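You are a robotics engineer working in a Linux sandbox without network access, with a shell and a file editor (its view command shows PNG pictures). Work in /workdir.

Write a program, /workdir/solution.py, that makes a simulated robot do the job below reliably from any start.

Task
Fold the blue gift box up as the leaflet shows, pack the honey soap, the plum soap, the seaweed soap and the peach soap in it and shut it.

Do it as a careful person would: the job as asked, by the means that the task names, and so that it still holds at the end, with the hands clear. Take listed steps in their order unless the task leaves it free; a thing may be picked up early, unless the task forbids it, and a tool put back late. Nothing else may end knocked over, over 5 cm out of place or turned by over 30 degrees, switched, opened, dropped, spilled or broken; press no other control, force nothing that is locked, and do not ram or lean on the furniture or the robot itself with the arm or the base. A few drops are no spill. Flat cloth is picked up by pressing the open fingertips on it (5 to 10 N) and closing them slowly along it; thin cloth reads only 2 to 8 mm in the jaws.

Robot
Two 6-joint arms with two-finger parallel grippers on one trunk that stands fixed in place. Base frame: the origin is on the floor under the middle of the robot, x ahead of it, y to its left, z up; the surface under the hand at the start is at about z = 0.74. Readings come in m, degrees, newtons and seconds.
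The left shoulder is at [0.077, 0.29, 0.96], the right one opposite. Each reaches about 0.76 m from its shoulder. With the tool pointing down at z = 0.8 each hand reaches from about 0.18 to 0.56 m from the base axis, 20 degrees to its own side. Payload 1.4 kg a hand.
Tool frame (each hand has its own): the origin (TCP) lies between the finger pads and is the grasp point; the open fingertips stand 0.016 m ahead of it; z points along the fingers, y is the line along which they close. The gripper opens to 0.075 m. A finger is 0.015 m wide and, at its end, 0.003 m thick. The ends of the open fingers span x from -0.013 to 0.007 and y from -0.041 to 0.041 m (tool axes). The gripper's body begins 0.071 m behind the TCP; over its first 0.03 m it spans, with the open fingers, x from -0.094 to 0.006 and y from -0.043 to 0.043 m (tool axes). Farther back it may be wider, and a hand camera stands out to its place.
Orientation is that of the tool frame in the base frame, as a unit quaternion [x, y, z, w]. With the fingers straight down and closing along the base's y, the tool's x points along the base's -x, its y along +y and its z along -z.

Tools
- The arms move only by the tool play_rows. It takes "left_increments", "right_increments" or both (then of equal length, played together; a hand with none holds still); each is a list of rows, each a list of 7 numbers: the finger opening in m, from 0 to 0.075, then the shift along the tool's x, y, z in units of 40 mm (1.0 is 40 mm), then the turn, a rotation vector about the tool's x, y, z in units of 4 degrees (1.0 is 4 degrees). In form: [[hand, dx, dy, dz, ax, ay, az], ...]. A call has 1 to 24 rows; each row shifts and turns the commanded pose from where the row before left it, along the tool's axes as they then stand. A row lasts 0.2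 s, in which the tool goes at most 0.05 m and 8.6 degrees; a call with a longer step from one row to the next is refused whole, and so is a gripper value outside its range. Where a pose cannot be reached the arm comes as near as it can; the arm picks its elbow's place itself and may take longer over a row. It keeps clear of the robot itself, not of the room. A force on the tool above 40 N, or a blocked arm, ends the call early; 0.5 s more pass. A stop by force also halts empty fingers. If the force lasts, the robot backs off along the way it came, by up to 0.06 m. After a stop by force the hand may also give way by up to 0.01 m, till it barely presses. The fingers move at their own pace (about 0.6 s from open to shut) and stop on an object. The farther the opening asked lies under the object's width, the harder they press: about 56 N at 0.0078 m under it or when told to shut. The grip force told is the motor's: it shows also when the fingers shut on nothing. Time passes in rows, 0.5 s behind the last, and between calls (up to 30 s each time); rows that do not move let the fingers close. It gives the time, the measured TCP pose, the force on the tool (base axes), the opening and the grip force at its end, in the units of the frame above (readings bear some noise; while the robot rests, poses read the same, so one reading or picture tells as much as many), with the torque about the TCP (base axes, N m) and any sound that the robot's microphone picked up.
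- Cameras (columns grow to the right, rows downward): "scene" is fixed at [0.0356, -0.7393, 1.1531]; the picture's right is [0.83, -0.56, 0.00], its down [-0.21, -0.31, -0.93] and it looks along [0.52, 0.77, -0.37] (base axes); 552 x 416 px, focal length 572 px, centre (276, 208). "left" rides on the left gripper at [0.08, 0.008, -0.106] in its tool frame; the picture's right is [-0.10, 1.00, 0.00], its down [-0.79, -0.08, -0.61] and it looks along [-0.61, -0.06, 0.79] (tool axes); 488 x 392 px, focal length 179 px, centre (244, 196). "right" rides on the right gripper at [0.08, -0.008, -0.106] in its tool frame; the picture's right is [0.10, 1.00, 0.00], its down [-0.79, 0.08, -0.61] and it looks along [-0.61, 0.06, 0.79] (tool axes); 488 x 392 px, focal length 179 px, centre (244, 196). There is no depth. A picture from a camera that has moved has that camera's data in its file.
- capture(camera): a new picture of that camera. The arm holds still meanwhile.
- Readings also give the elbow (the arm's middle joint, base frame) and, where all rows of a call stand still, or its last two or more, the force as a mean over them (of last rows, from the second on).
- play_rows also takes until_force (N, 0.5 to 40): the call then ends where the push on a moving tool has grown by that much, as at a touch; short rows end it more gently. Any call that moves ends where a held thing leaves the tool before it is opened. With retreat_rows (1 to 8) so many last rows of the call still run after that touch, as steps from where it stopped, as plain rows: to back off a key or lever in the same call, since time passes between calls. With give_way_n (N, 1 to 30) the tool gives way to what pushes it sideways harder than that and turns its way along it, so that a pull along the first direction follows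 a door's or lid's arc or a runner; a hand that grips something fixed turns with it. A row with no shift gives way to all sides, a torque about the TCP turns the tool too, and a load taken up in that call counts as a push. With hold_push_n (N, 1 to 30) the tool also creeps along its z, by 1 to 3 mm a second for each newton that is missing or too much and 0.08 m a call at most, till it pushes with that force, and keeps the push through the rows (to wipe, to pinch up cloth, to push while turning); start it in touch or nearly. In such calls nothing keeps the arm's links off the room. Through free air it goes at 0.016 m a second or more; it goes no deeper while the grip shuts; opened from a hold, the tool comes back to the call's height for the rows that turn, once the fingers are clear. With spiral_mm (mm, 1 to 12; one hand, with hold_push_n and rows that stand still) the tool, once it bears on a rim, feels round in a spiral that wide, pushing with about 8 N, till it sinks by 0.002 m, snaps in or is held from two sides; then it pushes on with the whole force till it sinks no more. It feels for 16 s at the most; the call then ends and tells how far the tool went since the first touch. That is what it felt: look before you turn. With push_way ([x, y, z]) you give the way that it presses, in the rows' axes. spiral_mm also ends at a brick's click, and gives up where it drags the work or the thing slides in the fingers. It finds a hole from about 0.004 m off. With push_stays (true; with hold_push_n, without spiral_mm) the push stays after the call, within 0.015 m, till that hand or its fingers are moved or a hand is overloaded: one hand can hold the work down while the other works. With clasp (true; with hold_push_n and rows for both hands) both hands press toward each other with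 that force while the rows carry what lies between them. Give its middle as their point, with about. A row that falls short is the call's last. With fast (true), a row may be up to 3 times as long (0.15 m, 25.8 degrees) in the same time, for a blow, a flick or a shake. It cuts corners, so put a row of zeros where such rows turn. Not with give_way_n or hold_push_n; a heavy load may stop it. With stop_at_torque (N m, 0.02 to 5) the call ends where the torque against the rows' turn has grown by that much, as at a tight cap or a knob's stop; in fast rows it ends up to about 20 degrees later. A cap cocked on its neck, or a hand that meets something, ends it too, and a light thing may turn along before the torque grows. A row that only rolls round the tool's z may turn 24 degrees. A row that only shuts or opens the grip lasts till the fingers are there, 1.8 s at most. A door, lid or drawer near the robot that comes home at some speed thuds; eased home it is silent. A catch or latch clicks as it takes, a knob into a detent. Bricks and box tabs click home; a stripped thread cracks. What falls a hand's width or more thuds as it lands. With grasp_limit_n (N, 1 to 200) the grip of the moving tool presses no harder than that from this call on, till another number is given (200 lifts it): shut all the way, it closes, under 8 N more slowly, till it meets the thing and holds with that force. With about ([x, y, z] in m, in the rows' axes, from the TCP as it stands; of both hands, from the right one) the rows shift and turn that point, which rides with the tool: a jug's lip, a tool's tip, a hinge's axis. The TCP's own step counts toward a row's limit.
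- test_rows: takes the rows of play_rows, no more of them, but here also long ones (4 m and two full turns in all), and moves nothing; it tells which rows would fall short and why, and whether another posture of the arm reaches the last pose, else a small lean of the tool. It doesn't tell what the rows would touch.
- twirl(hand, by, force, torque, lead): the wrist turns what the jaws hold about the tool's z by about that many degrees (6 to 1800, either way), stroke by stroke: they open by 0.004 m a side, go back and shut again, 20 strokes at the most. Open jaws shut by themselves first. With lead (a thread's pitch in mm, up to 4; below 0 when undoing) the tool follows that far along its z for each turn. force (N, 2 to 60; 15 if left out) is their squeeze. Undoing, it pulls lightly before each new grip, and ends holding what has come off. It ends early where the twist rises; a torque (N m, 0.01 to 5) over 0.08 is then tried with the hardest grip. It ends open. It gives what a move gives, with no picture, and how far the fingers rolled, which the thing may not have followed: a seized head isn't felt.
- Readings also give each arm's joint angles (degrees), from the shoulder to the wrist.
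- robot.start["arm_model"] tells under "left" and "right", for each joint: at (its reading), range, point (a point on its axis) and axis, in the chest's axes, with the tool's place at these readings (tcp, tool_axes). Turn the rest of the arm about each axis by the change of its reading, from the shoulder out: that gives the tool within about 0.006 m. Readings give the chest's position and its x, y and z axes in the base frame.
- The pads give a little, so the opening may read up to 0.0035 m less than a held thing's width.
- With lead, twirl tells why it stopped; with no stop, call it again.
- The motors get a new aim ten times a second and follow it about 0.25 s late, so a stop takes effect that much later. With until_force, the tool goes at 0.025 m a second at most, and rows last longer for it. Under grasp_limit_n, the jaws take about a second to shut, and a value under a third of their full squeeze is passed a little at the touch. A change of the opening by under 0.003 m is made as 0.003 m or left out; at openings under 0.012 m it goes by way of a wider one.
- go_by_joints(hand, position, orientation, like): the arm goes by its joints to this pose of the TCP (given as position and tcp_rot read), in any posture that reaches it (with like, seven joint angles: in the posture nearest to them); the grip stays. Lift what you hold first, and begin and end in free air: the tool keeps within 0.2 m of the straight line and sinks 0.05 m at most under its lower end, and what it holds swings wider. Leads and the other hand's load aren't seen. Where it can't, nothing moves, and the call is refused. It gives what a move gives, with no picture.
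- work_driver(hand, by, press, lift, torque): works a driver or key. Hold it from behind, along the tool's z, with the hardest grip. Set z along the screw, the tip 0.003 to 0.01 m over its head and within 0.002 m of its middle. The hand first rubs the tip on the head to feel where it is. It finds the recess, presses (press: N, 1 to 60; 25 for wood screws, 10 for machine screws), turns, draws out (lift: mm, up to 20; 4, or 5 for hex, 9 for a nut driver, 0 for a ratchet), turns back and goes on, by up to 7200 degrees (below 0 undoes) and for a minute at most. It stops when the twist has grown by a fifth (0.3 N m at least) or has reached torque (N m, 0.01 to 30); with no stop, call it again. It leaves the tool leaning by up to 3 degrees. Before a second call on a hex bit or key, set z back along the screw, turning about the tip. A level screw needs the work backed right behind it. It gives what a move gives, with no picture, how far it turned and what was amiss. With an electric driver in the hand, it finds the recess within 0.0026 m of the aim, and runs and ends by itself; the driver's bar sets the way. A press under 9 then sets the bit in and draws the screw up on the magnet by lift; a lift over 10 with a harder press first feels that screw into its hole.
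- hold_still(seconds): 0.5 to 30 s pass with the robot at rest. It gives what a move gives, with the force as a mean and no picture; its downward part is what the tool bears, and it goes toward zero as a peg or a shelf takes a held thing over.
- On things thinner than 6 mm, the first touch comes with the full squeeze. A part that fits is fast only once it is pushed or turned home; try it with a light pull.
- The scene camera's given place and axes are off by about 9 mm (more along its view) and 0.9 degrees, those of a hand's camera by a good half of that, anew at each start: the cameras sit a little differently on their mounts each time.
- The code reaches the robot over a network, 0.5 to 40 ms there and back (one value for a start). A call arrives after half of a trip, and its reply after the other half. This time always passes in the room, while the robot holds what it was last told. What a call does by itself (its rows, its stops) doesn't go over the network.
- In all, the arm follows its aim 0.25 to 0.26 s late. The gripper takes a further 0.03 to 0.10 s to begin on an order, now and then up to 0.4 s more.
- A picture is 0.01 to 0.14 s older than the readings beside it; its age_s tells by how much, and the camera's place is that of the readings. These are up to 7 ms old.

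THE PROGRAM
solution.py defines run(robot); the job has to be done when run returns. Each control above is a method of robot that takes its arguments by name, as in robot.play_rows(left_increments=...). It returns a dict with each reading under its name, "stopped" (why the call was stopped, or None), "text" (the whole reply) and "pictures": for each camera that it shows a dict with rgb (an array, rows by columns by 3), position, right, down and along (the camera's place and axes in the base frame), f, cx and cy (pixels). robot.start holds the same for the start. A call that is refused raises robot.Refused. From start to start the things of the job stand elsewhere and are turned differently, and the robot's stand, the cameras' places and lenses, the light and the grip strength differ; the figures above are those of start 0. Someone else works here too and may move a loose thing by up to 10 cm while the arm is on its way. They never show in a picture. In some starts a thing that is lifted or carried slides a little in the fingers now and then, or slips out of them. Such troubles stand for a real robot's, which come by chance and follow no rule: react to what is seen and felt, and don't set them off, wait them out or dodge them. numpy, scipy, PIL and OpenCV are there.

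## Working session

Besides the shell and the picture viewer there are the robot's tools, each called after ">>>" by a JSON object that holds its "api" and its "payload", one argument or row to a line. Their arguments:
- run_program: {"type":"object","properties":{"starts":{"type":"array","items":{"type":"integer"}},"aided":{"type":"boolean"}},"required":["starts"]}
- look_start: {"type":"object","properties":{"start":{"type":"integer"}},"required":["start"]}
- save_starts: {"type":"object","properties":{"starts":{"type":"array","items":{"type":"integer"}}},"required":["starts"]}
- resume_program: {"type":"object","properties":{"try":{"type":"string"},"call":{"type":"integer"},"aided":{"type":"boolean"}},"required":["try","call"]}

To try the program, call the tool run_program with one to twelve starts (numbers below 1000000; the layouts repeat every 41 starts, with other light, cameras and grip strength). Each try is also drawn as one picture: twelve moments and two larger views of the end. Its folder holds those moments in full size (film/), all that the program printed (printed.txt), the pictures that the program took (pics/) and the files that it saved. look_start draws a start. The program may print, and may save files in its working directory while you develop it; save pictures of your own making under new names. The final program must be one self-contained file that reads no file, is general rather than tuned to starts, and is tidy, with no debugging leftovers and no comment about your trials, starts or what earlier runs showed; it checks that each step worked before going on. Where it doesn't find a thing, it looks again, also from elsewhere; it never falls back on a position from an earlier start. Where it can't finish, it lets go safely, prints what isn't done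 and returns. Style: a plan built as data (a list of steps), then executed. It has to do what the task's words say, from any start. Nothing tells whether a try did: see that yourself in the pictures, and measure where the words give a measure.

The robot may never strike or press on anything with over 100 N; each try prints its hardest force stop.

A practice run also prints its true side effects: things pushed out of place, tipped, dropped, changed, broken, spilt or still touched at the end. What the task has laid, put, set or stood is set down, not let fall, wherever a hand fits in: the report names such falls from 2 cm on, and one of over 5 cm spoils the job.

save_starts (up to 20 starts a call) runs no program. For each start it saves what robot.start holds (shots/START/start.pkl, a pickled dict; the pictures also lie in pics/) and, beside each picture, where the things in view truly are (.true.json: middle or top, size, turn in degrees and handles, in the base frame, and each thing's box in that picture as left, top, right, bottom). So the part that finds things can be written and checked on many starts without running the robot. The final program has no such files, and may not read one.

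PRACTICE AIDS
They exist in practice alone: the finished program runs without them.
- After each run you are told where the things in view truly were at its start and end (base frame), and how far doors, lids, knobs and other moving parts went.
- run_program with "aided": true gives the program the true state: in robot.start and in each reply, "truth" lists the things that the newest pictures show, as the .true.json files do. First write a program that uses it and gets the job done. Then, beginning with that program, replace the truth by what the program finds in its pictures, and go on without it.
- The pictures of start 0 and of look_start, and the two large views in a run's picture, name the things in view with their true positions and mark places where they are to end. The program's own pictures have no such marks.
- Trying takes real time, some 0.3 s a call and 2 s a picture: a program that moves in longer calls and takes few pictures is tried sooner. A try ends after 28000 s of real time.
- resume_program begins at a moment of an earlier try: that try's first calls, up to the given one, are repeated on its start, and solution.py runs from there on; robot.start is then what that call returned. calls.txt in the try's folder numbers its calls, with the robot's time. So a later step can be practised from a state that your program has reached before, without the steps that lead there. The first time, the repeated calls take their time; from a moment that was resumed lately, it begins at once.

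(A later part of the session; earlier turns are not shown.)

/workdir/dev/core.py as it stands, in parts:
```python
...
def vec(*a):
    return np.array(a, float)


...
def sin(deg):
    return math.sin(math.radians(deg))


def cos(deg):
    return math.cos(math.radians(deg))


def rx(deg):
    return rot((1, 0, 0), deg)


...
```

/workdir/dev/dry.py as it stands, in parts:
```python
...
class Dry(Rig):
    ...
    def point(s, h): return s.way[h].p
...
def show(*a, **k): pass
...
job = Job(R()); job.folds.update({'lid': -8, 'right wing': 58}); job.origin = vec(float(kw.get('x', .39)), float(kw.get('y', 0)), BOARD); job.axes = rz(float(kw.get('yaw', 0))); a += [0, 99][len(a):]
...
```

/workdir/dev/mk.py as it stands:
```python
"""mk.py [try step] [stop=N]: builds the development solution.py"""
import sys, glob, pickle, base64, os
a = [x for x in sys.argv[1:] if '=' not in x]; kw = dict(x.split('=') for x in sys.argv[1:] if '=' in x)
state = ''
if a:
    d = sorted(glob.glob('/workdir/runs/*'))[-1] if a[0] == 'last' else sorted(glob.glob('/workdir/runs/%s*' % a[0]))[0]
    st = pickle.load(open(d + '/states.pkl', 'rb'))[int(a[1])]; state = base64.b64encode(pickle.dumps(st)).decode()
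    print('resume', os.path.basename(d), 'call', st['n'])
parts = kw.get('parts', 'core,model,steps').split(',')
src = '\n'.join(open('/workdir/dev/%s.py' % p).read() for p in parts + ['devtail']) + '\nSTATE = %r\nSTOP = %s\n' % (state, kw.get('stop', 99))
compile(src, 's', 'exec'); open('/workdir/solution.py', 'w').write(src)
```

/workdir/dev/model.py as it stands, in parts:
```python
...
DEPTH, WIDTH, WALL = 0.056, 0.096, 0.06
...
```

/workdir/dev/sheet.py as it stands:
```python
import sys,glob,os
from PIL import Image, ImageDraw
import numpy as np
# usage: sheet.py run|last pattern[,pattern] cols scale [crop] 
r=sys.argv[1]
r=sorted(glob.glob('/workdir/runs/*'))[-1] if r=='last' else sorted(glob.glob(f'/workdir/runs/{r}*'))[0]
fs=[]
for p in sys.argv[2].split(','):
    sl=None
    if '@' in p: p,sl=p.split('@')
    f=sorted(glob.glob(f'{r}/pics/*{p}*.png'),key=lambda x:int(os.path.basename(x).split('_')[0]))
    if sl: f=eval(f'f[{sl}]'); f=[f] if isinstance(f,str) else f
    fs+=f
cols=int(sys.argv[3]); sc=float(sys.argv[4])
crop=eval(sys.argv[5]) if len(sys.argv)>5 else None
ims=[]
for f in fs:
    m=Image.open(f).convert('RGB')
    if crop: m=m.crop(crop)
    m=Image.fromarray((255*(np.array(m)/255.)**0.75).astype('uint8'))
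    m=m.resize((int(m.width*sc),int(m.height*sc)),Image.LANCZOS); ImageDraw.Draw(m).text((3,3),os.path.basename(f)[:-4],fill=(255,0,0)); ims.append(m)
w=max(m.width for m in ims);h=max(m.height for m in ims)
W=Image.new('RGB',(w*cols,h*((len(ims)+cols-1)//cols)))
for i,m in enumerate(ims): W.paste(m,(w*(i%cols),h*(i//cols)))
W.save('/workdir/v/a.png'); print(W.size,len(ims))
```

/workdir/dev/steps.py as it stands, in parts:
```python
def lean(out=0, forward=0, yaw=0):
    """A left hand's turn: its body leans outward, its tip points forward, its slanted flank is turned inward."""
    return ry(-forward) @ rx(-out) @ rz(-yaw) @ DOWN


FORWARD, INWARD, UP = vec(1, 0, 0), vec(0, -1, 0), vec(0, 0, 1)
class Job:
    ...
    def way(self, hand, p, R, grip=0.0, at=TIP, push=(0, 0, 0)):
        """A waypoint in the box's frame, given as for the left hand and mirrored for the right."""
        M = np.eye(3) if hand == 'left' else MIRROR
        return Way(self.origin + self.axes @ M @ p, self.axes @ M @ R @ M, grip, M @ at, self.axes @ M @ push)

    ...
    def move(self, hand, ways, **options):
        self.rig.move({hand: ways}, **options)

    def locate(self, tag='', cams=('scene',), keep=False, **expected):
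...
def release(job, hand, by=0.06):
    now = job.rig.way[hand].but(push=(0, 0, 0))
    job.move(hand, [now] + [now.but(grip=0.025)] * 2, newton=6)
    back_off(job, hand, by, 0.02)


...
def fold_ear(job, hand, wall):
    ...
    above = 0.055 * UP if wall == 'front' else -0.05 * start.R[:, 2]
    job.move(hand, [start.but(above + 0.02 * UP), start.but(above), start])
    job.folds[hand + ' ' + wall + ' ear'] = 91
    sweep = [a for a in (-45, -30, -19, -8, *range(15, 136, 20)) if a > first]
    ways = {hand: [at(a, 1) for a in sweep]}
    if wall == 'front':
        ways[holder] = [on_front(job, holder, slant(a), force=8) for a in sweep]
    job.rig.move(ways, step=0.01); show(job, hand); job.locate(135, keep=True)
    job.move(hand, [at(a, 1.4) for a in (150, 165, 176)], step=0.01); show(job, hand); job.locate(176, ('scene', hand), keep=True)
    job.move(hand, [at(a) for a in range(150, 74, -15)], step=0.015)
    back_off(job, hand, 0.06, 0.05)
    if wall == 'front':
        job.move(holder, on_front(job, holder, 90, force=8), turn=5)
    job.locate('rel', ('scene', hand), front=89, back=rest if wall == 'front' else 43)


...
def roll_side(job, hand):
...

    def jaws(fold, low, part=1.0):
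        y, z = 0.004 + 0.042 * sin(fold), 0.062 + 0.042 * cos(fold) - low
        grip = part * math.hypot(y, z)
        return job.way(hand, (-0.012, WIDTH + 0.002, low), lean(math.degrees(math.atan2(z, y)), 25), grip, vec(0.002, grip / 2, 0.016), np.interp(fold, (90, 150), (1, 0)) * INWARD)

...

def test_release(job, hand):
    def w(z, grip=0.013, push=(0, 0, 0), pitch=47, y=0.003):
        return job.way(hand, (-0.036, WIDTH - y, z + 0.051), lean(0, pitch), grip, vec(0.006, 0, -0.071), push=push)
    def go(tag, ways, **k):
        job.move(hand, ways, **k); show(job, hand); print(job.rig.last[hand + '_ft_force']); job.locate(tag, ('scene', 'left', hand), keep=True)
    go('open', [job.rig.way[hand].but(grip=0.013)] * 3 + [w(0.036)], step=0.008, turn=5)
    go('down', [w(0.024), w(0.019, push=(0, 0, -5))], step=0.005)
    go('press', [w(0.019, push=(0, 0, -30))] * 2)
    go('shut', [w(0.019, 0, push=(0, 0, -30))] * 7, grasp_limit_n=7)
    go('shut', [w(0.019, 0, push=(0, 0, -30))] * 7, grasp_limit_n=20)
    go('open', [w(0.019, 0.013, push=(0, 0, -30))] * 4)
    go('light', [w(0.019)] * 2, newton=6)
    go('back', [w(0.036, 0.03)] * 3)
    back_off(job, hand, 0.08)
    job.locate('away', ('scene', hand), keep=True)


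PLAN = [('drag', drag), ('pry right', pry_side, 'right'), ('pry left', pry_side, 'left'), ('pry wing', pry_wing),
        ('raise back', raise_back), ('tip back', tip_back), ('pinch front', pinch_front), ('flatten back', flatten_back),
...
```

```bash
cd /workdir
python3 - <<'E'
s=open('dev/steps.py').read()
a=s.index('    def jaws(fold, low, part=1.0):'); b=s.index('def test_release')
s=s[:a]+'''    def jaws(fold, part=1.0):
        radius, out, gap, inward, down = (np.interp(fold, (25, 60, 90, 115, 140, 170), v) for v in (
            (0.024, 0.026, 0.031, 0.037, 0.043, 0.047), (66, 55, 40, 30, 18, 3), (0.002, 0.007, 0.005, 0.002, 0.001, 0.001),
            (1.5, 4, 3, 2, 1, 0), (0, 2.5, 4, 4.5, 4.5, 3)))
        y, z = WIDTH - 0.002 - radius * sin(fold), 0.062 + radius * cos(fold)
        grip = min(0.075, (WIDTH + 0.002 + gap - y) / cos(out))
        short = (1 - part) * grip * vec(0, cos(out), -sin(out))
        return job.way(hand, vec(0, y, z) + short, lean(out, 25), grip * part, vec(0.002, -grip * part / 2, 0.016), inward * INWARD - down * UP)

    job.move(hand, [jaws(25, part) for part in np.linspace(0.1, 1, 8)])
    show(job, hand); job.locate('open', ('scene', hand), keep=True)
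    for part in (range(28, 61, 4), range(64, 89, 4), range(92, 117, 4), range(120, 141, 4), range(144, 169, 4)):
        job.move(hand, [jaws(a) for a in part])
        show(job, hand); job.locate(part[-1], ('scene', hand), keep=True)
    job.move(hand, [job.way(hand, (0, WIDTH - 0.003, 0.018), lean(0, 25))] * 8, grasp_limit_n=20)
    show(job, hand); job.locate('shut', ('scene', hand), keep=True)
    job.folds.update({hand + ' outer': 90, hand + ' top': 90, hand + ' inner': 90})


'''+s[b:]
a=s.index("    go('shut', [w(0.019, 0, push=(0, 0, -30))] * 7, grasp_limit_n=7)"); b=s.index("    go('light', [w(0.019)]")
s=s[:a]+"    go('shut', [w(0.019, 0, push=(0, 0, -30))] * 7, grasp_limit_n=7)\n"+s[b:]
s=s.replace("('scene', 'left', hand), keep=True)","('scene', hand), keep=True)")
open('dev/steps.py','w').write(s)
E
python3 dev/dry.py 21 22 | grep -v '^\[' | cut -c1-300; python3 dev/mk.py 051 21
```

```text
21 roll
    roll_side 318 {'r low palm': 25}
    roll_side 319 {'r low palm': 24, 'r palm/right inner': 6, 'r low cam': 20}
    roll_side 332 {'r low cam': 23}
22 release
    go 346 {'r low cam': 19}
    go 346 {'r low cam': 19}
    go 346 {'r low cam': 19}
    go 346 {'r low cam': 19}
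    go 346 {'r low cam': 23}
resume 051_start23 call 229
```

>>> {"api": "resume_program", "payload": {
  "try": "051_start23",
  "call": 229,
  "aided": true
}}

```text
start 23: the program ran to its end; ended at 412 s after 47 calls; force stops 0; side effects: gift box left back ear is still touched; picture: runs/058_start23/film.png
truly, at the start (base frame, m): blue gift box middle [0.444, -0.01, 0.75], turned -90.0 degrees; honey soap middle [0.576, 0.369, 0.758], turned -109.0 degrees; blue gift box inside top [0.448, -0.01, 0.751], turned -90.0 degrees; plum soap middle [0.37, -0.324, 0.758], turned -51.0 degrees; seaweed soap middle [0.493, 0.327, 0.758], turned 129.0 degrees; peach soap middle [0.5, -0.272, 0.758], turned 41.0 degrees; blue gift box right front ear middle [0.36, -0.128, 0.75], turned to -0.0 degrees (shut 90.0, open 0.0); blue gift box front wall middle [0.358, -0.01, 0.75], turned to 0.0 degrees (shut 90.0, open 0.0); blue gift box right outer wall middle [0.444, -0.136, 0.75], turned to 0.0 degrees (shut 90.0, open 0.0); blue gift box right wall top middle [0.444, -0.168, 0.75], turned to -0.0 degrees (shut 90.0, open 0.0); blue gift box left front ear middle [0.36, 0.108, 0.75], turned to -0.0 degrees (shut 90.0, open 0.0); blue gift box right inner wall middle [0.444, -0.2, 0.75], turned to -0.0 degrees (shut 90.0, open 0.0); blue gift box left outer wall middle [0.444, 0.116, 0.75], turned to 0.0 degrees (shut 90.0, open 0.0); blue gift box right back ear middle [0.528, -0.128, 0.75], turned to 0.0 degrees (shut 90.0, open 0.0); blue gift box back wall middle [0.53, -0.01, 0.75], turned to -0.0 degrees (shut 90.0, open 0.0); gift box work board middle [0.528, -0.01, 0.744], turned -90.0 degrees
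truly, at the end (base frame, m): blue gift box middle [0.389, -0.021, 0.75], turned -91.0 degrees; honey soap middle [0.576, 0.369, 0.758], turned -109.0 degrees; plum soap middle [0.37, -0.324, 0.758], turned -51.0 degrees; seaweed soap middle [0.493, 0.327, 0.758], turned 129.0 degrees; peach soap middle [0.5, -0.272, 0.758], turned 41.0 degrees; blue gift box left back ear middle [0.421, 0.073, 0.778], turned to 88.3 degrees (shut 90.0, open 0.0); blue gift box left outer wall middle [0.39, 0.105, 0.75], turned to 0.6 degrees (shut 90.0, open 0.0); blue gift box left front ear middle [0.358, 0.072, 0.779], turned to 91.0 degrees (shut 90.0, open 0.0); blue gift box right wall top middle [0.388, -0.115, 0.81], turned to 89.5 degrees (shut 90.0, open 0.0); blue gift box left wall top middle [0.39, 0.137, 0.751], turned to -0.2 degrees (shut 90.0, open 0.0); blue gift box left lid wing middle [0.452, 0.088, 0.866], turned to -1.0 degrees (shut 90.0, open 0.0); blue gift box right front ear middle [0.356, -0.114, 0.779], turned to 89.5 degrees (shut 90.0, open 0.0); blue gift box back wall middle [0.444, -0.022, 0.78], turned to 91.3 degrees (shut 90.0, open 0.0); blue gift box left inner wall middle [0.391, 0.166, 0.763], turned to 23.6 degrees (shut 90.0, open 0.0); blue gift box right lid wing middle [0.454, -0.131, 0.865], turned to -10.1 degrees (shut 90.0, open 0.0); blue gift box right outer wall middle [0.388, -0.117, 0.78], turned to 89.6 degrees (shut 90.0, open 0.0)
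truly, parts that move: blue gift box right front ear turns from 90 (shut) to 0 (open) degrees: -0 at the start, -0 to 90.1 on the way, 89.5 at the end; blue gift box front wall turns from 90 (shut) to 0 (open) degrees: 0 at the start, 0 to 88.1 on the way, 88.1 at the end; blue gift box right outer wall turns from 90 (shut) to 0 (open) degrees: 0 at the start, 0 to 90.4 on the way, 89.6 at the end; blue gift box right wall top turns from 90 (shut) to 0 (open) degrees: -0 at the start, -0 to 90.1 on the way, 89.5 at the end; blue gift box left front ear turns from 90 (shut) to 0 (open) degrees: -0 at the start, -0 to 91.1 on the way, 91 at the end; blue gift box right inner wall turns from 90 (shut) to 0 (open) degrees: -0 at the start, -0 to 132.2 on the way, 127.4 at the end; blue gift box left outer wall turns from 90 (shut) to 0 (open) degrees: 0 at the start, 0 to 0.6 on the way, 0.6 at the end; blue gift box right back ear turns from 90 (shut) to 0 (open) degrees: 0 at the start, 0 to 89.5 on the way, 89.5 at the end
```

```bash
cd /workdir; dev/log | cut -c1-190
```

```text
STEP 21 roll #229
  #230  bw=92 fw=88 lbe=89 lfe=91 liw=24 l=-8 rbe=89 rfe=90 riw=20 rlw=-11 rwt=1 [0.391, -0.017, 0.75] -91.0 
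 t383  r [-12. -99.  44.] err [ 3. -2.  0.] F [ 0.2  3.  -0.1] g0.0
  #234 up bw=92 fw=88 lbe=89 lfe=91 liw=24 l=-8 rbe=90 rfe=90 riw=21 rlw=-11 row=89 rwt=3 [0.391, -0.017, 0.75] -91.0 
 t386  r [  0. -84.  84.] err [  5. -10.  -8.] F [0.7 7.6 0.2] g39.2
  #237 open bw=92 fw=88 lbe=89 lfe=91 liw=24 l=-8 rbe=90 rfe=90 riw=22 rlw=-11 row=90 rwt=11 [0.391, -0.014, 0.75] -91.0 
 t388  r [  0. -71.  75.] err [-2.  6.  2.] F [-0.4  0.5 -1.8] g57.7
  #240 60 bw=92 fw=88 lbe=89 lfe=91 liw=24 l=-8 rbe=90 rfe=90 riw=53 rlw=-14 row=90 rwt=33 [0.391, -0.014, 0.75] -91.0 
 t390  r [ -0. -63.  63.] err [-1.  5.  3.] F [-0.1  1.  -3.7] g51.8
  #243 88 bw=92 fw=88 lbe=89 lfe=91 liw=24 l=-8 rbe=90 rfe=90 riw=70 rlw=-11 row=90 rwt=33 [0.391, -0.014, 0.75] -91.0 
 t392  r [  0. -61.  46.] err [-1.  2. -2.] F [-0.6 -0.1 -2.3] g43.3
  #246 116 bw=92 fw=88 lbe=90 lfe=91 liw=24 l=-8 rbe=90 rfe=90 riw=104 rlw=-11 row=90 rwt=33 [0.391, -0.015, 0.75] -91.0 
 t394  r [ -0. -66.  29.] err [-8.  1. -4.] F [ 0.2 -0.2 -3. ] g34.8
  #249 140 bw=92 fw=88 lbe=90 lfe=91 liw=24 l=-8 rbe=90 rfe=90 riw=124 rlw=-11 row=90 rwt=32 [0.391, -0.015, 0.75] -91.0 
 t396  r [  0. -84.  16.] err [-7.  7. -2.] F [ 0.7 -1.7 -2. ] g14.8
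  #252 168 bw=92 fw=88 lbe=90 lfe=91 liw=24 l=-8 rbe=90 rfe=90 riw=132 rlw=-11 row=90 rwt=37 [0.391, -0.015, 0.75] -91.0 
 t398  r [ -0. -93.  18.] err [-8.  0. -4.] F [ 0.9 -0.8  1. ] g5.9
  #255 shut bw=91 fw=88 lbe=88 lfe=91 liw=24 l=-8 rbe=90 rfe=90 riw=127 rlw=-11 row=90 rwt=53 [0.389, -0.021, 0.75] -91.0 
STEP 22 release #255
 t401  r [-36. -93.  87.] err [-1.  1. -2.] F [ 0.3 -0.7  1.5] g12.9
[0.9, 1.5, 0.9]
  #258 open bw=91 fw=88 lbe=88 lfe=91 liw=24 l=-8 rbe=90 rfe=90 riw=129 rlw=-10 row=90 rwt=41 [0.389, -0.021, 0.75] -91.0 
 t402  r [-36. -93.  70.] err [-1. -0.  1.] F [ 2.2  0.3 -7.4] g12.9
[-4.7, 0.0, 7.8]
  #261 down bw=92 fw=88 lbe=88 lfe=91 liw=24 l=-8 rbe=90 rfe=90 riw=127 rlw=-10 row=90 rwt=46 [0.389, -0.021, 0.75] -91.0 
 t405  r [-36. -93.  70.] err [-7. -3. -7.] F [ -0.3  -1.  -27.2] g12.6
[-0.1, 1.0, 23.2]
  #264 press bw=91 fw=88 lbe=88 lfe=91 liw=24 l=-8 rbe=90 rfe=90 riw=127 rlw=-10 row=90 rwt=62 [0.389, -0.021, 0.75] -90.0 
 t407  r [-36. -93.  70.] err [-8. -4. -7.] F [ -0.2  -0.7 -27.8] g6.3
[1.3, 1.3, 24.8]
  #267 shut bw=91 fw=88 lbe=88 lfe=91 liw=24 l=-8 rbe=90 rfe=90 riw=127 rlw=-10 row=90 rwt=74 [0.389, -0.021, 0.75] -91.0 
   NOTE 268 heard: click, click
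 t409  r [-36. -93.  70.] err [-1.  0. -1.] F [-0.1 -0.5  0.7] g13.3
[-1.3, 0.4, 0.0]
  #270 light bw=91 fw=88 lbe=88 lfe=91 liw=24 l=-8 rbe=90 rfe=90 riw=127 rlw=-10 row=90 rwt=90 [0.389, -0.021, 0.75] -91.0 
 t410  r [-36. -93.  87.] err [-1. -0. -1.] F [-0.1 -0.3  0.9] g30.3
[0.3, 0.7, -0.5]
  #273 back bw=91 fw=88 lbe=88 lfe=91 liw=24 l=-8 rbe=90 rfe=90 riw=127 rlw=-10 row=90 rwt=90 [0.389, -0.021, 0.75] -91.0 
  #276 away bw=91 fw=88 lbe=88 lfe=91 liw=24 l=-8 rbe=90 rfe=90 riw=127 rlw=-10 row=90 rwt=90 [0.389, -0.021, 0.75] -91.0 
```

```bash
cd /workdir
python3 - <<'E'
s=open('dev/steps.py').read()
a=s.index('    def jaws(fold, part=1.0):'); b=s.index('PLAN = [')
s=s[:a]+'''    def jaws(fold, part=1.0):
        low, radius, pitch = (np.interp(fold, (50, 115), v) for v in ((0.042, 0.022), (0.038, 0.046), (25, 44)))
        y, z = 0.004 + radius * sin(fold), 0.062 + radius * cos(fold) - low
        grip = part * math.hypot(y, z)
        R = rx(-math.degrees(math.atan2(z, y))) @ lean(0, 0, 0) if pitch is None else tilted(math.degrees(math.atan2(z, y)), pitch, fold)
        return job.way(hand, (np.interp(fold, (50, 115), (-0.005, 0.018)), WIDTH + 0.002, low), R, grip, vec(0.002, grip / 2, 0.016), INWARD - np.interp(fold, (50, 90), (0, 2)) * UP)

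    def tilted(out, pitch, fold):
        return rx(-out) @ lean(0, np.interp(fold, (28, 115), (14, 44)))

    def palm(out, force, grip=None, z=0.064):
        grip = 2 * (0.0045 + 0.048 * sin(out)) / cos(out) if grip is None else grip
        return job.way(hand, (-0.036, WIDTH - 0.0025, z), rx(-out) @ lean(0, 47), grip, vec(0.007, 0, -0.06), force * (sin(out / 2) * INWARD - UP))

    def go(tag, ways, **k):
        job.move(hand, ways, **k); show(job, hand); job.locate(tag, ('scene', hand), keep=True)

    go('open', [jaws(28, part) for part in np.linspace(0.1, 1, 8)])
    go(115, [jaws(a) for a in range(32, 117, 4)])
    go('on', [palm(26, 0, z=0.068), palm(25, 5)], step=0.005)
    go(25, palm(25, 14))
    go(15, [palm(a, 20 - a / 4) for a in (23, 21, 19, 17, 15)])
    go(5, [palm(a, 20 - a / 4) for a in (13, 11, 9, 7, 5)])
    go(0, [palm(a, 22, 0.013) for a in (2, 0)])
    go('shut', [palm(0, 22, 0)] * 6, grasp_limit_n=7)
    go('open', [palm(0, 22, 0.013)] * 3)
    go('light', [palm(0, 0, 0.013)], newton=6)
    job.folds.update({hand + ' outer': 90, hand + ' top': 90, hand + ' inner': 90})


def test_release(job, hand):
    release(job, hand)
    job.locate('away', ('scene', hand), keep=True)


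'''+s[b:]
s=s.replace("R = rx(-math.degrees(math.atan2(z, y))) @ lean(0, 0, 0) if pitch is None else tilted","R = tilted")
open('dev/steps.py','w').write(s)
E
python3 dev/dry.py 21 22 | grep -v '^\[' | cut -c1-300; python3 dev/mk.py 051 21
```

```text
21 roll
    roll_side 318 {'r low palm': 25}
    roll_side 319 {'r low palm': 24, 'r palm/right inner': 6, 'r low cam': 20}
    go 338 {'r low cam': 16}
    go 338 {'r low cam': 16}
    go 338 {'r low cam': 16}
    go 338 {'r low cam': 17}
    go 338 {'r low cam': 20}
    go 338 {'r low cam': 21}
    go 338 {'r low cam': 21}
    go 338 {'r low cam': 21}
22 release
    release 238 {'r low cam': 21}
    back_off 44 {'r low cam': 21}
resume 051_start23 call 229
```

>>> {"api": "resume_program", "payload": {
  "try": "051_start23",
  "call": 229,
  "aided": true
}}

```text
start 23: the program ran to its end; ended at 402 s after 33 calls; force stops 1, the hardest at 49 N; side effects: gift box left back ear is still touched; gift box right side is still touched; picture: runs/059_start23/film.png
truly, at the start (base frame, m): blue gift box middle [0.444, -0.01, 0.75], turned -90.0 degrees; honey soap middle [0.576, 0.369, 0.758], turned -109.0 degrees; blue gift box inside top [0.448, -0.01, 0.751], turned -90.0 degrees; plum soap middle [0.37, -0.324, 0.758], turned -51.0 degrees; seaweed soap middle [0.493, 0.327, 0.758], turned 129.0 degrees; peach soap middle [0.5, -0.272, 0.758], turned 41.0 degrees; blue gift box right front ear middle [0.36, -0.128, 0.75], turned to -0.0 degrees (shut 90.0, open 0.0); blue gift box front wall middle [0.358, -0.01, 0.75], turned to 0.0 degrees (shut 90.0, open 0.0); blue gift box right outer wall middle [0.444, -0.136, 0.75], turned to 0.0 degrees (shut 90.0, open 0.0); blue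 gift box right wall top middle [0.444, -0.168, 0.75], turned to -0.0 degrees (shut 90.0, open 0.0); blue gift box left front ear middle [0.36, 0.108, 0.75], turned to -0.0 degrees (shut 90.0, open 0.0); blue gift box right inner wall middle [0.444, -0.2, 0.75], turned to -0.0 degrees (shut 90.0, open 0.0); blue gift box left outer wall middle [0.444, 0.116, 0.75], turned to 0.0 degrees (shut 90.0, open 0.0); blue gift box right back ear middle [0.528, -0.128, 0.75], turned to 0.0 degrees (shut 90.0, open 0.0); blue gift box back wall middle [0.53, -0.01, 0.75], turned to -0.0 degrees (shut 90.0, open 0.0); gift box work board middle [0.528, -0.01, 0.744], turned -90.0 degrees
truly, at the end (base frame, m): blue gift box middle [0.41, -0.001, 0.752], turned -85.0 degrees; honey soap middle [0.576, 0.369, 0.758], turned -109.0 degrees; plum soap middle [0.37, -0.324, 0.758], turned -51.0 degrees; seaweed soap middle [0.493, 0.327, 0.758], turned 129.0 degrees; peach soap middle [0.5, -0.272, 0.758], turned 41.0 degrees; blue gift box left back ear middle [0.432, 0.094, 0.781], turned to 90.2 degrees (shut 90.0, open 0.0); blue gift box right outer wall middle [0.417, -0.097, 0.782], turned to 89.7 degrees (shut 90.0, open 0.0); blue gift box right front ear middle [0.385, -0.098, 0.78], turned to 89.7 degrees (shut 90.0, open 0.0); blue gift box left outer wall middle [0.4, 0.124, 0.753], turned to 0.2 degrees (shut 90.0, open 0.0); blue gift box left front ear middle [0.37, 0.088, 0.781], turned to 91.0 degrees (shut 90.0, open 0.0); blue gift box left wall top middle [0.397, 0.156, 0.754], turned to -0.2 degrees (shut 90.0, open 0.0); blue gift box left lid wing middle [0.459, 0.112, 0.87], turned to -1.0 degrees (shut 90.0, open 0.0); blue gift box right inner wall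 middle [0.414, -0.076, 0.838], turned to 21.8 degrees (shut 90.0, open 0.0); blue gift box left inner wall middle [0.395, 0.185, 0.766], turned to 23.6 degrees (shut 90.0, open 0.0); blue gift box front wall middle [0.353, -0.006, 0.78], turned to 88.0 degrees (shut 90.0, open 0.0); blue gift box lid middle [0.467, 0.002, 0.868], turned to -8.7 degrees (shut 90.0, open 0.0)
truly, parts that move: blue gift box right front ear turns from 90 (shut) to 0 (open) degrees: -0 at the start, -0 to 93.5 on the way, 89.7 at the end; blue gift box front wall turns from 90 (shut) to 0 (open) degrees: 0 at the start, 0 to 88.1 on the way, 88 at the end; blue gift box right outer wall turns from 90 (shut) to 0 (open) degrees: 0 at the start, 0 to 90.5 on the way, 89.7 at the end; blue gift box right wall top turns from 90 (shut) to 0 (open) degrees: -0 at the start, -0 to 44.4 on the way, 21.2 at the end; blue gift box left front ear turns from 90 (shut) to 0 (open) degrees: -0 at the start, -0 to 91.1 on the way, 91 at the end; blue gift box right inner wall turns from 90 (shut) to 0 (open) degrees: -0 at the start, -0 to 32.8 on the way, 21.8 at the end; blue gift box left outer wall turns from 90 (shut) to 0 (open) degrees: 0 at the start, 0 to 0.6 on the way, 0.2 at the end; blue gift box right back ear turns from 90 (shut) to 0 (open) degrees: 0 at the start, 0 to 89.5 on the way, 89.5 at the end
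```

```bash
cd /workdir; dev/log | cut -c1-190
```

```text
STEP 21 roll #229
  #230  bw=92 fw=88 lbe=89 lfe=91 liw=24 l=-8 rbe=89 rfe=90 riw=20 rlw=-11 rwt=1 [0.391, -0.017, 0.75] -91.0 
 t383  r [-12. -99.  44.] err [ 4. -1.  1.] F [-0.1  2.5 -0.2] g0.0
  #234 up bw=92 fw=88 lbe=89 lfe=91 liw=24 l=-8 rbe=90 rfe=90 riw=21 rlw=-11 row=89 rwt=3 [0.391, -0.017, 0.75] -91.0 
 t386  r [ -5. -98.  42.] err [  6. -22. -24.] F [0.2 8.3 3.2] g57.0
  #237 open bw=92 fw=88 lbe=89 lfe=91 liw=24 l=-8 rbe=90 rfe=90 riw=21 rlw=-11 row=90 rwt=3 [0.392, -0.012, 0.75] -91.0 
 t391  r [ 18. -98.  22.] err [ 17. -23.  14.] F [  6.4   7.6 -13.1] g50.0
  #240 115 bw=92 fw=88 lbe=88 lfe=91 liw=24 l=-8 rbe=90 rfe=92 riw=21 rlw=-11 row=90 rwt=8 [0.408, 0.001, 0.75] -83.0 
 t392  r [-36. -94.  64.] err [ 17. -19.  13.] F [  5.2  13.9 -18.4] g56.2
  #243 on bw=92 fw=88 lbe=88 lfe=91 liw=24 l=-8 rbe=90 rfe=93 riw=21 rlw=-11 row=90 rwt=25 [0.408, 0.001, 0.75] -83.0 
 t394  r [-36. -94.  64.] err [ 17. -20.   8.] F [  0.4  12.7 -21.2] g56.2
  #246 25 bw=92 fw=88 lbe=88 lfe=91 liw=24 l=-8 rbe=90 rfe=94 riw=21 rlw=-11 row=90 rwt=26 [0.408, 0.001, 0.75] -83.0 
 t395  r [-36. -94.  64.] err [ 17. -16.   6.] F [ -4.5   7.2 -16.9] g35.5
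  #249 15 bw=92 fw=88 lbe=87 lfe=91 liw=24 l=-8 rbe=90 rfe=93 riw=21 rlw=-11 row=90 rwt=33 [0.408, 0.001, 0.75] -83.0 
 t397  r [-36. -94.  64.] err [ 14. -12.   6.] F [ -4.6   4.7 -18.5] g18.1
  #252 5 bw=92 fw=88 lbe=87 lfe=91 liw=24 l=-8 rbe=90 rfe=92 riw=20 rlw=-11 row=90 rwt=39 [0.408, 0.001, 0.75] -83.0 
 t399  r [-36. -94.  64.] err [ 12. -12.   4.] F [ -5.6   3.4 -19.6] g11.1
  #255 0 bw=92 fw=88 lbe=87 lfe=91 liw=24 l=-8 rbe=90 rfe=92 riw=20 rlw=-11 row=90 rwt=44 [0.408, 0.0, 0.75] -83.0 
 t401  r [-36. -94.  64.] err [  8. -12.  -1.] F [ -5.9   2.5 -17.4] g0.0
  #258 shut bw=92 fw=88 lbe=87 lfe=91 liw=24 l=-8 rbe=90 rfe=92 riw=33 rlw=-11 row=90 rwt=43 [0.407, 0.0, 0.75] -83.0 
   NOTE 259 stops so far: 1, the hardest at 49 N
   NOTE 259 stopped in row 2 (right hand): the force on the tool passed its limit at 49 N (the readings are from after the stop); the commanded pose is now the me
FAILED Trouble('a move ended early: stopped in row 2 (right hand): the force on the tool passed its limit at 49 N (the readings are from after the stop); the commanded pose is now the measur
[('roll_side', "go('open', [palm(0, 22, 0.013)] * 3)"), ('go', "job.move(hand, ways, **k); show(job, hand); job.locate(tag, ('scene', ")]
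  #262 end bw=92 fw=88 lbe=90 lfe=91 liw=24 l=-9 rbe=90 rfe=90 riw=22 rlw=-11 row=90 rwt=21 [0.41, -0.001, 0.752] -85.0 2
```

```bash
cd /workdir; python3 dev/sheet.py last "scene@2:5,right@1:4" 3 1.1; python3 - <<'E'
from PIL import Image
import glob
d='/workdir/runs/059_start23/pics/'
s=sorted(glob.glob(d+'*scene.png'))[2:5]; r=sorted(glob.glob(d+'*right.png'))[1:4]
W=Image.new('RGB',(1650,1000))
for i,f in enumerate(s): W.paste(Image.open(f).crop((170,130,420,380)).resize((550,550),Image.LANCZOS),(550*i,0))
for i,f in enumerate(r): W.paste(Image.open(f).resize((550,442),Image.LANCZOS),(550*i,550))
W.point(lambda v:255*(v/255)**.7).save('/workdir/v/a.png')
E
```

```text
(1821, 914) 6
```

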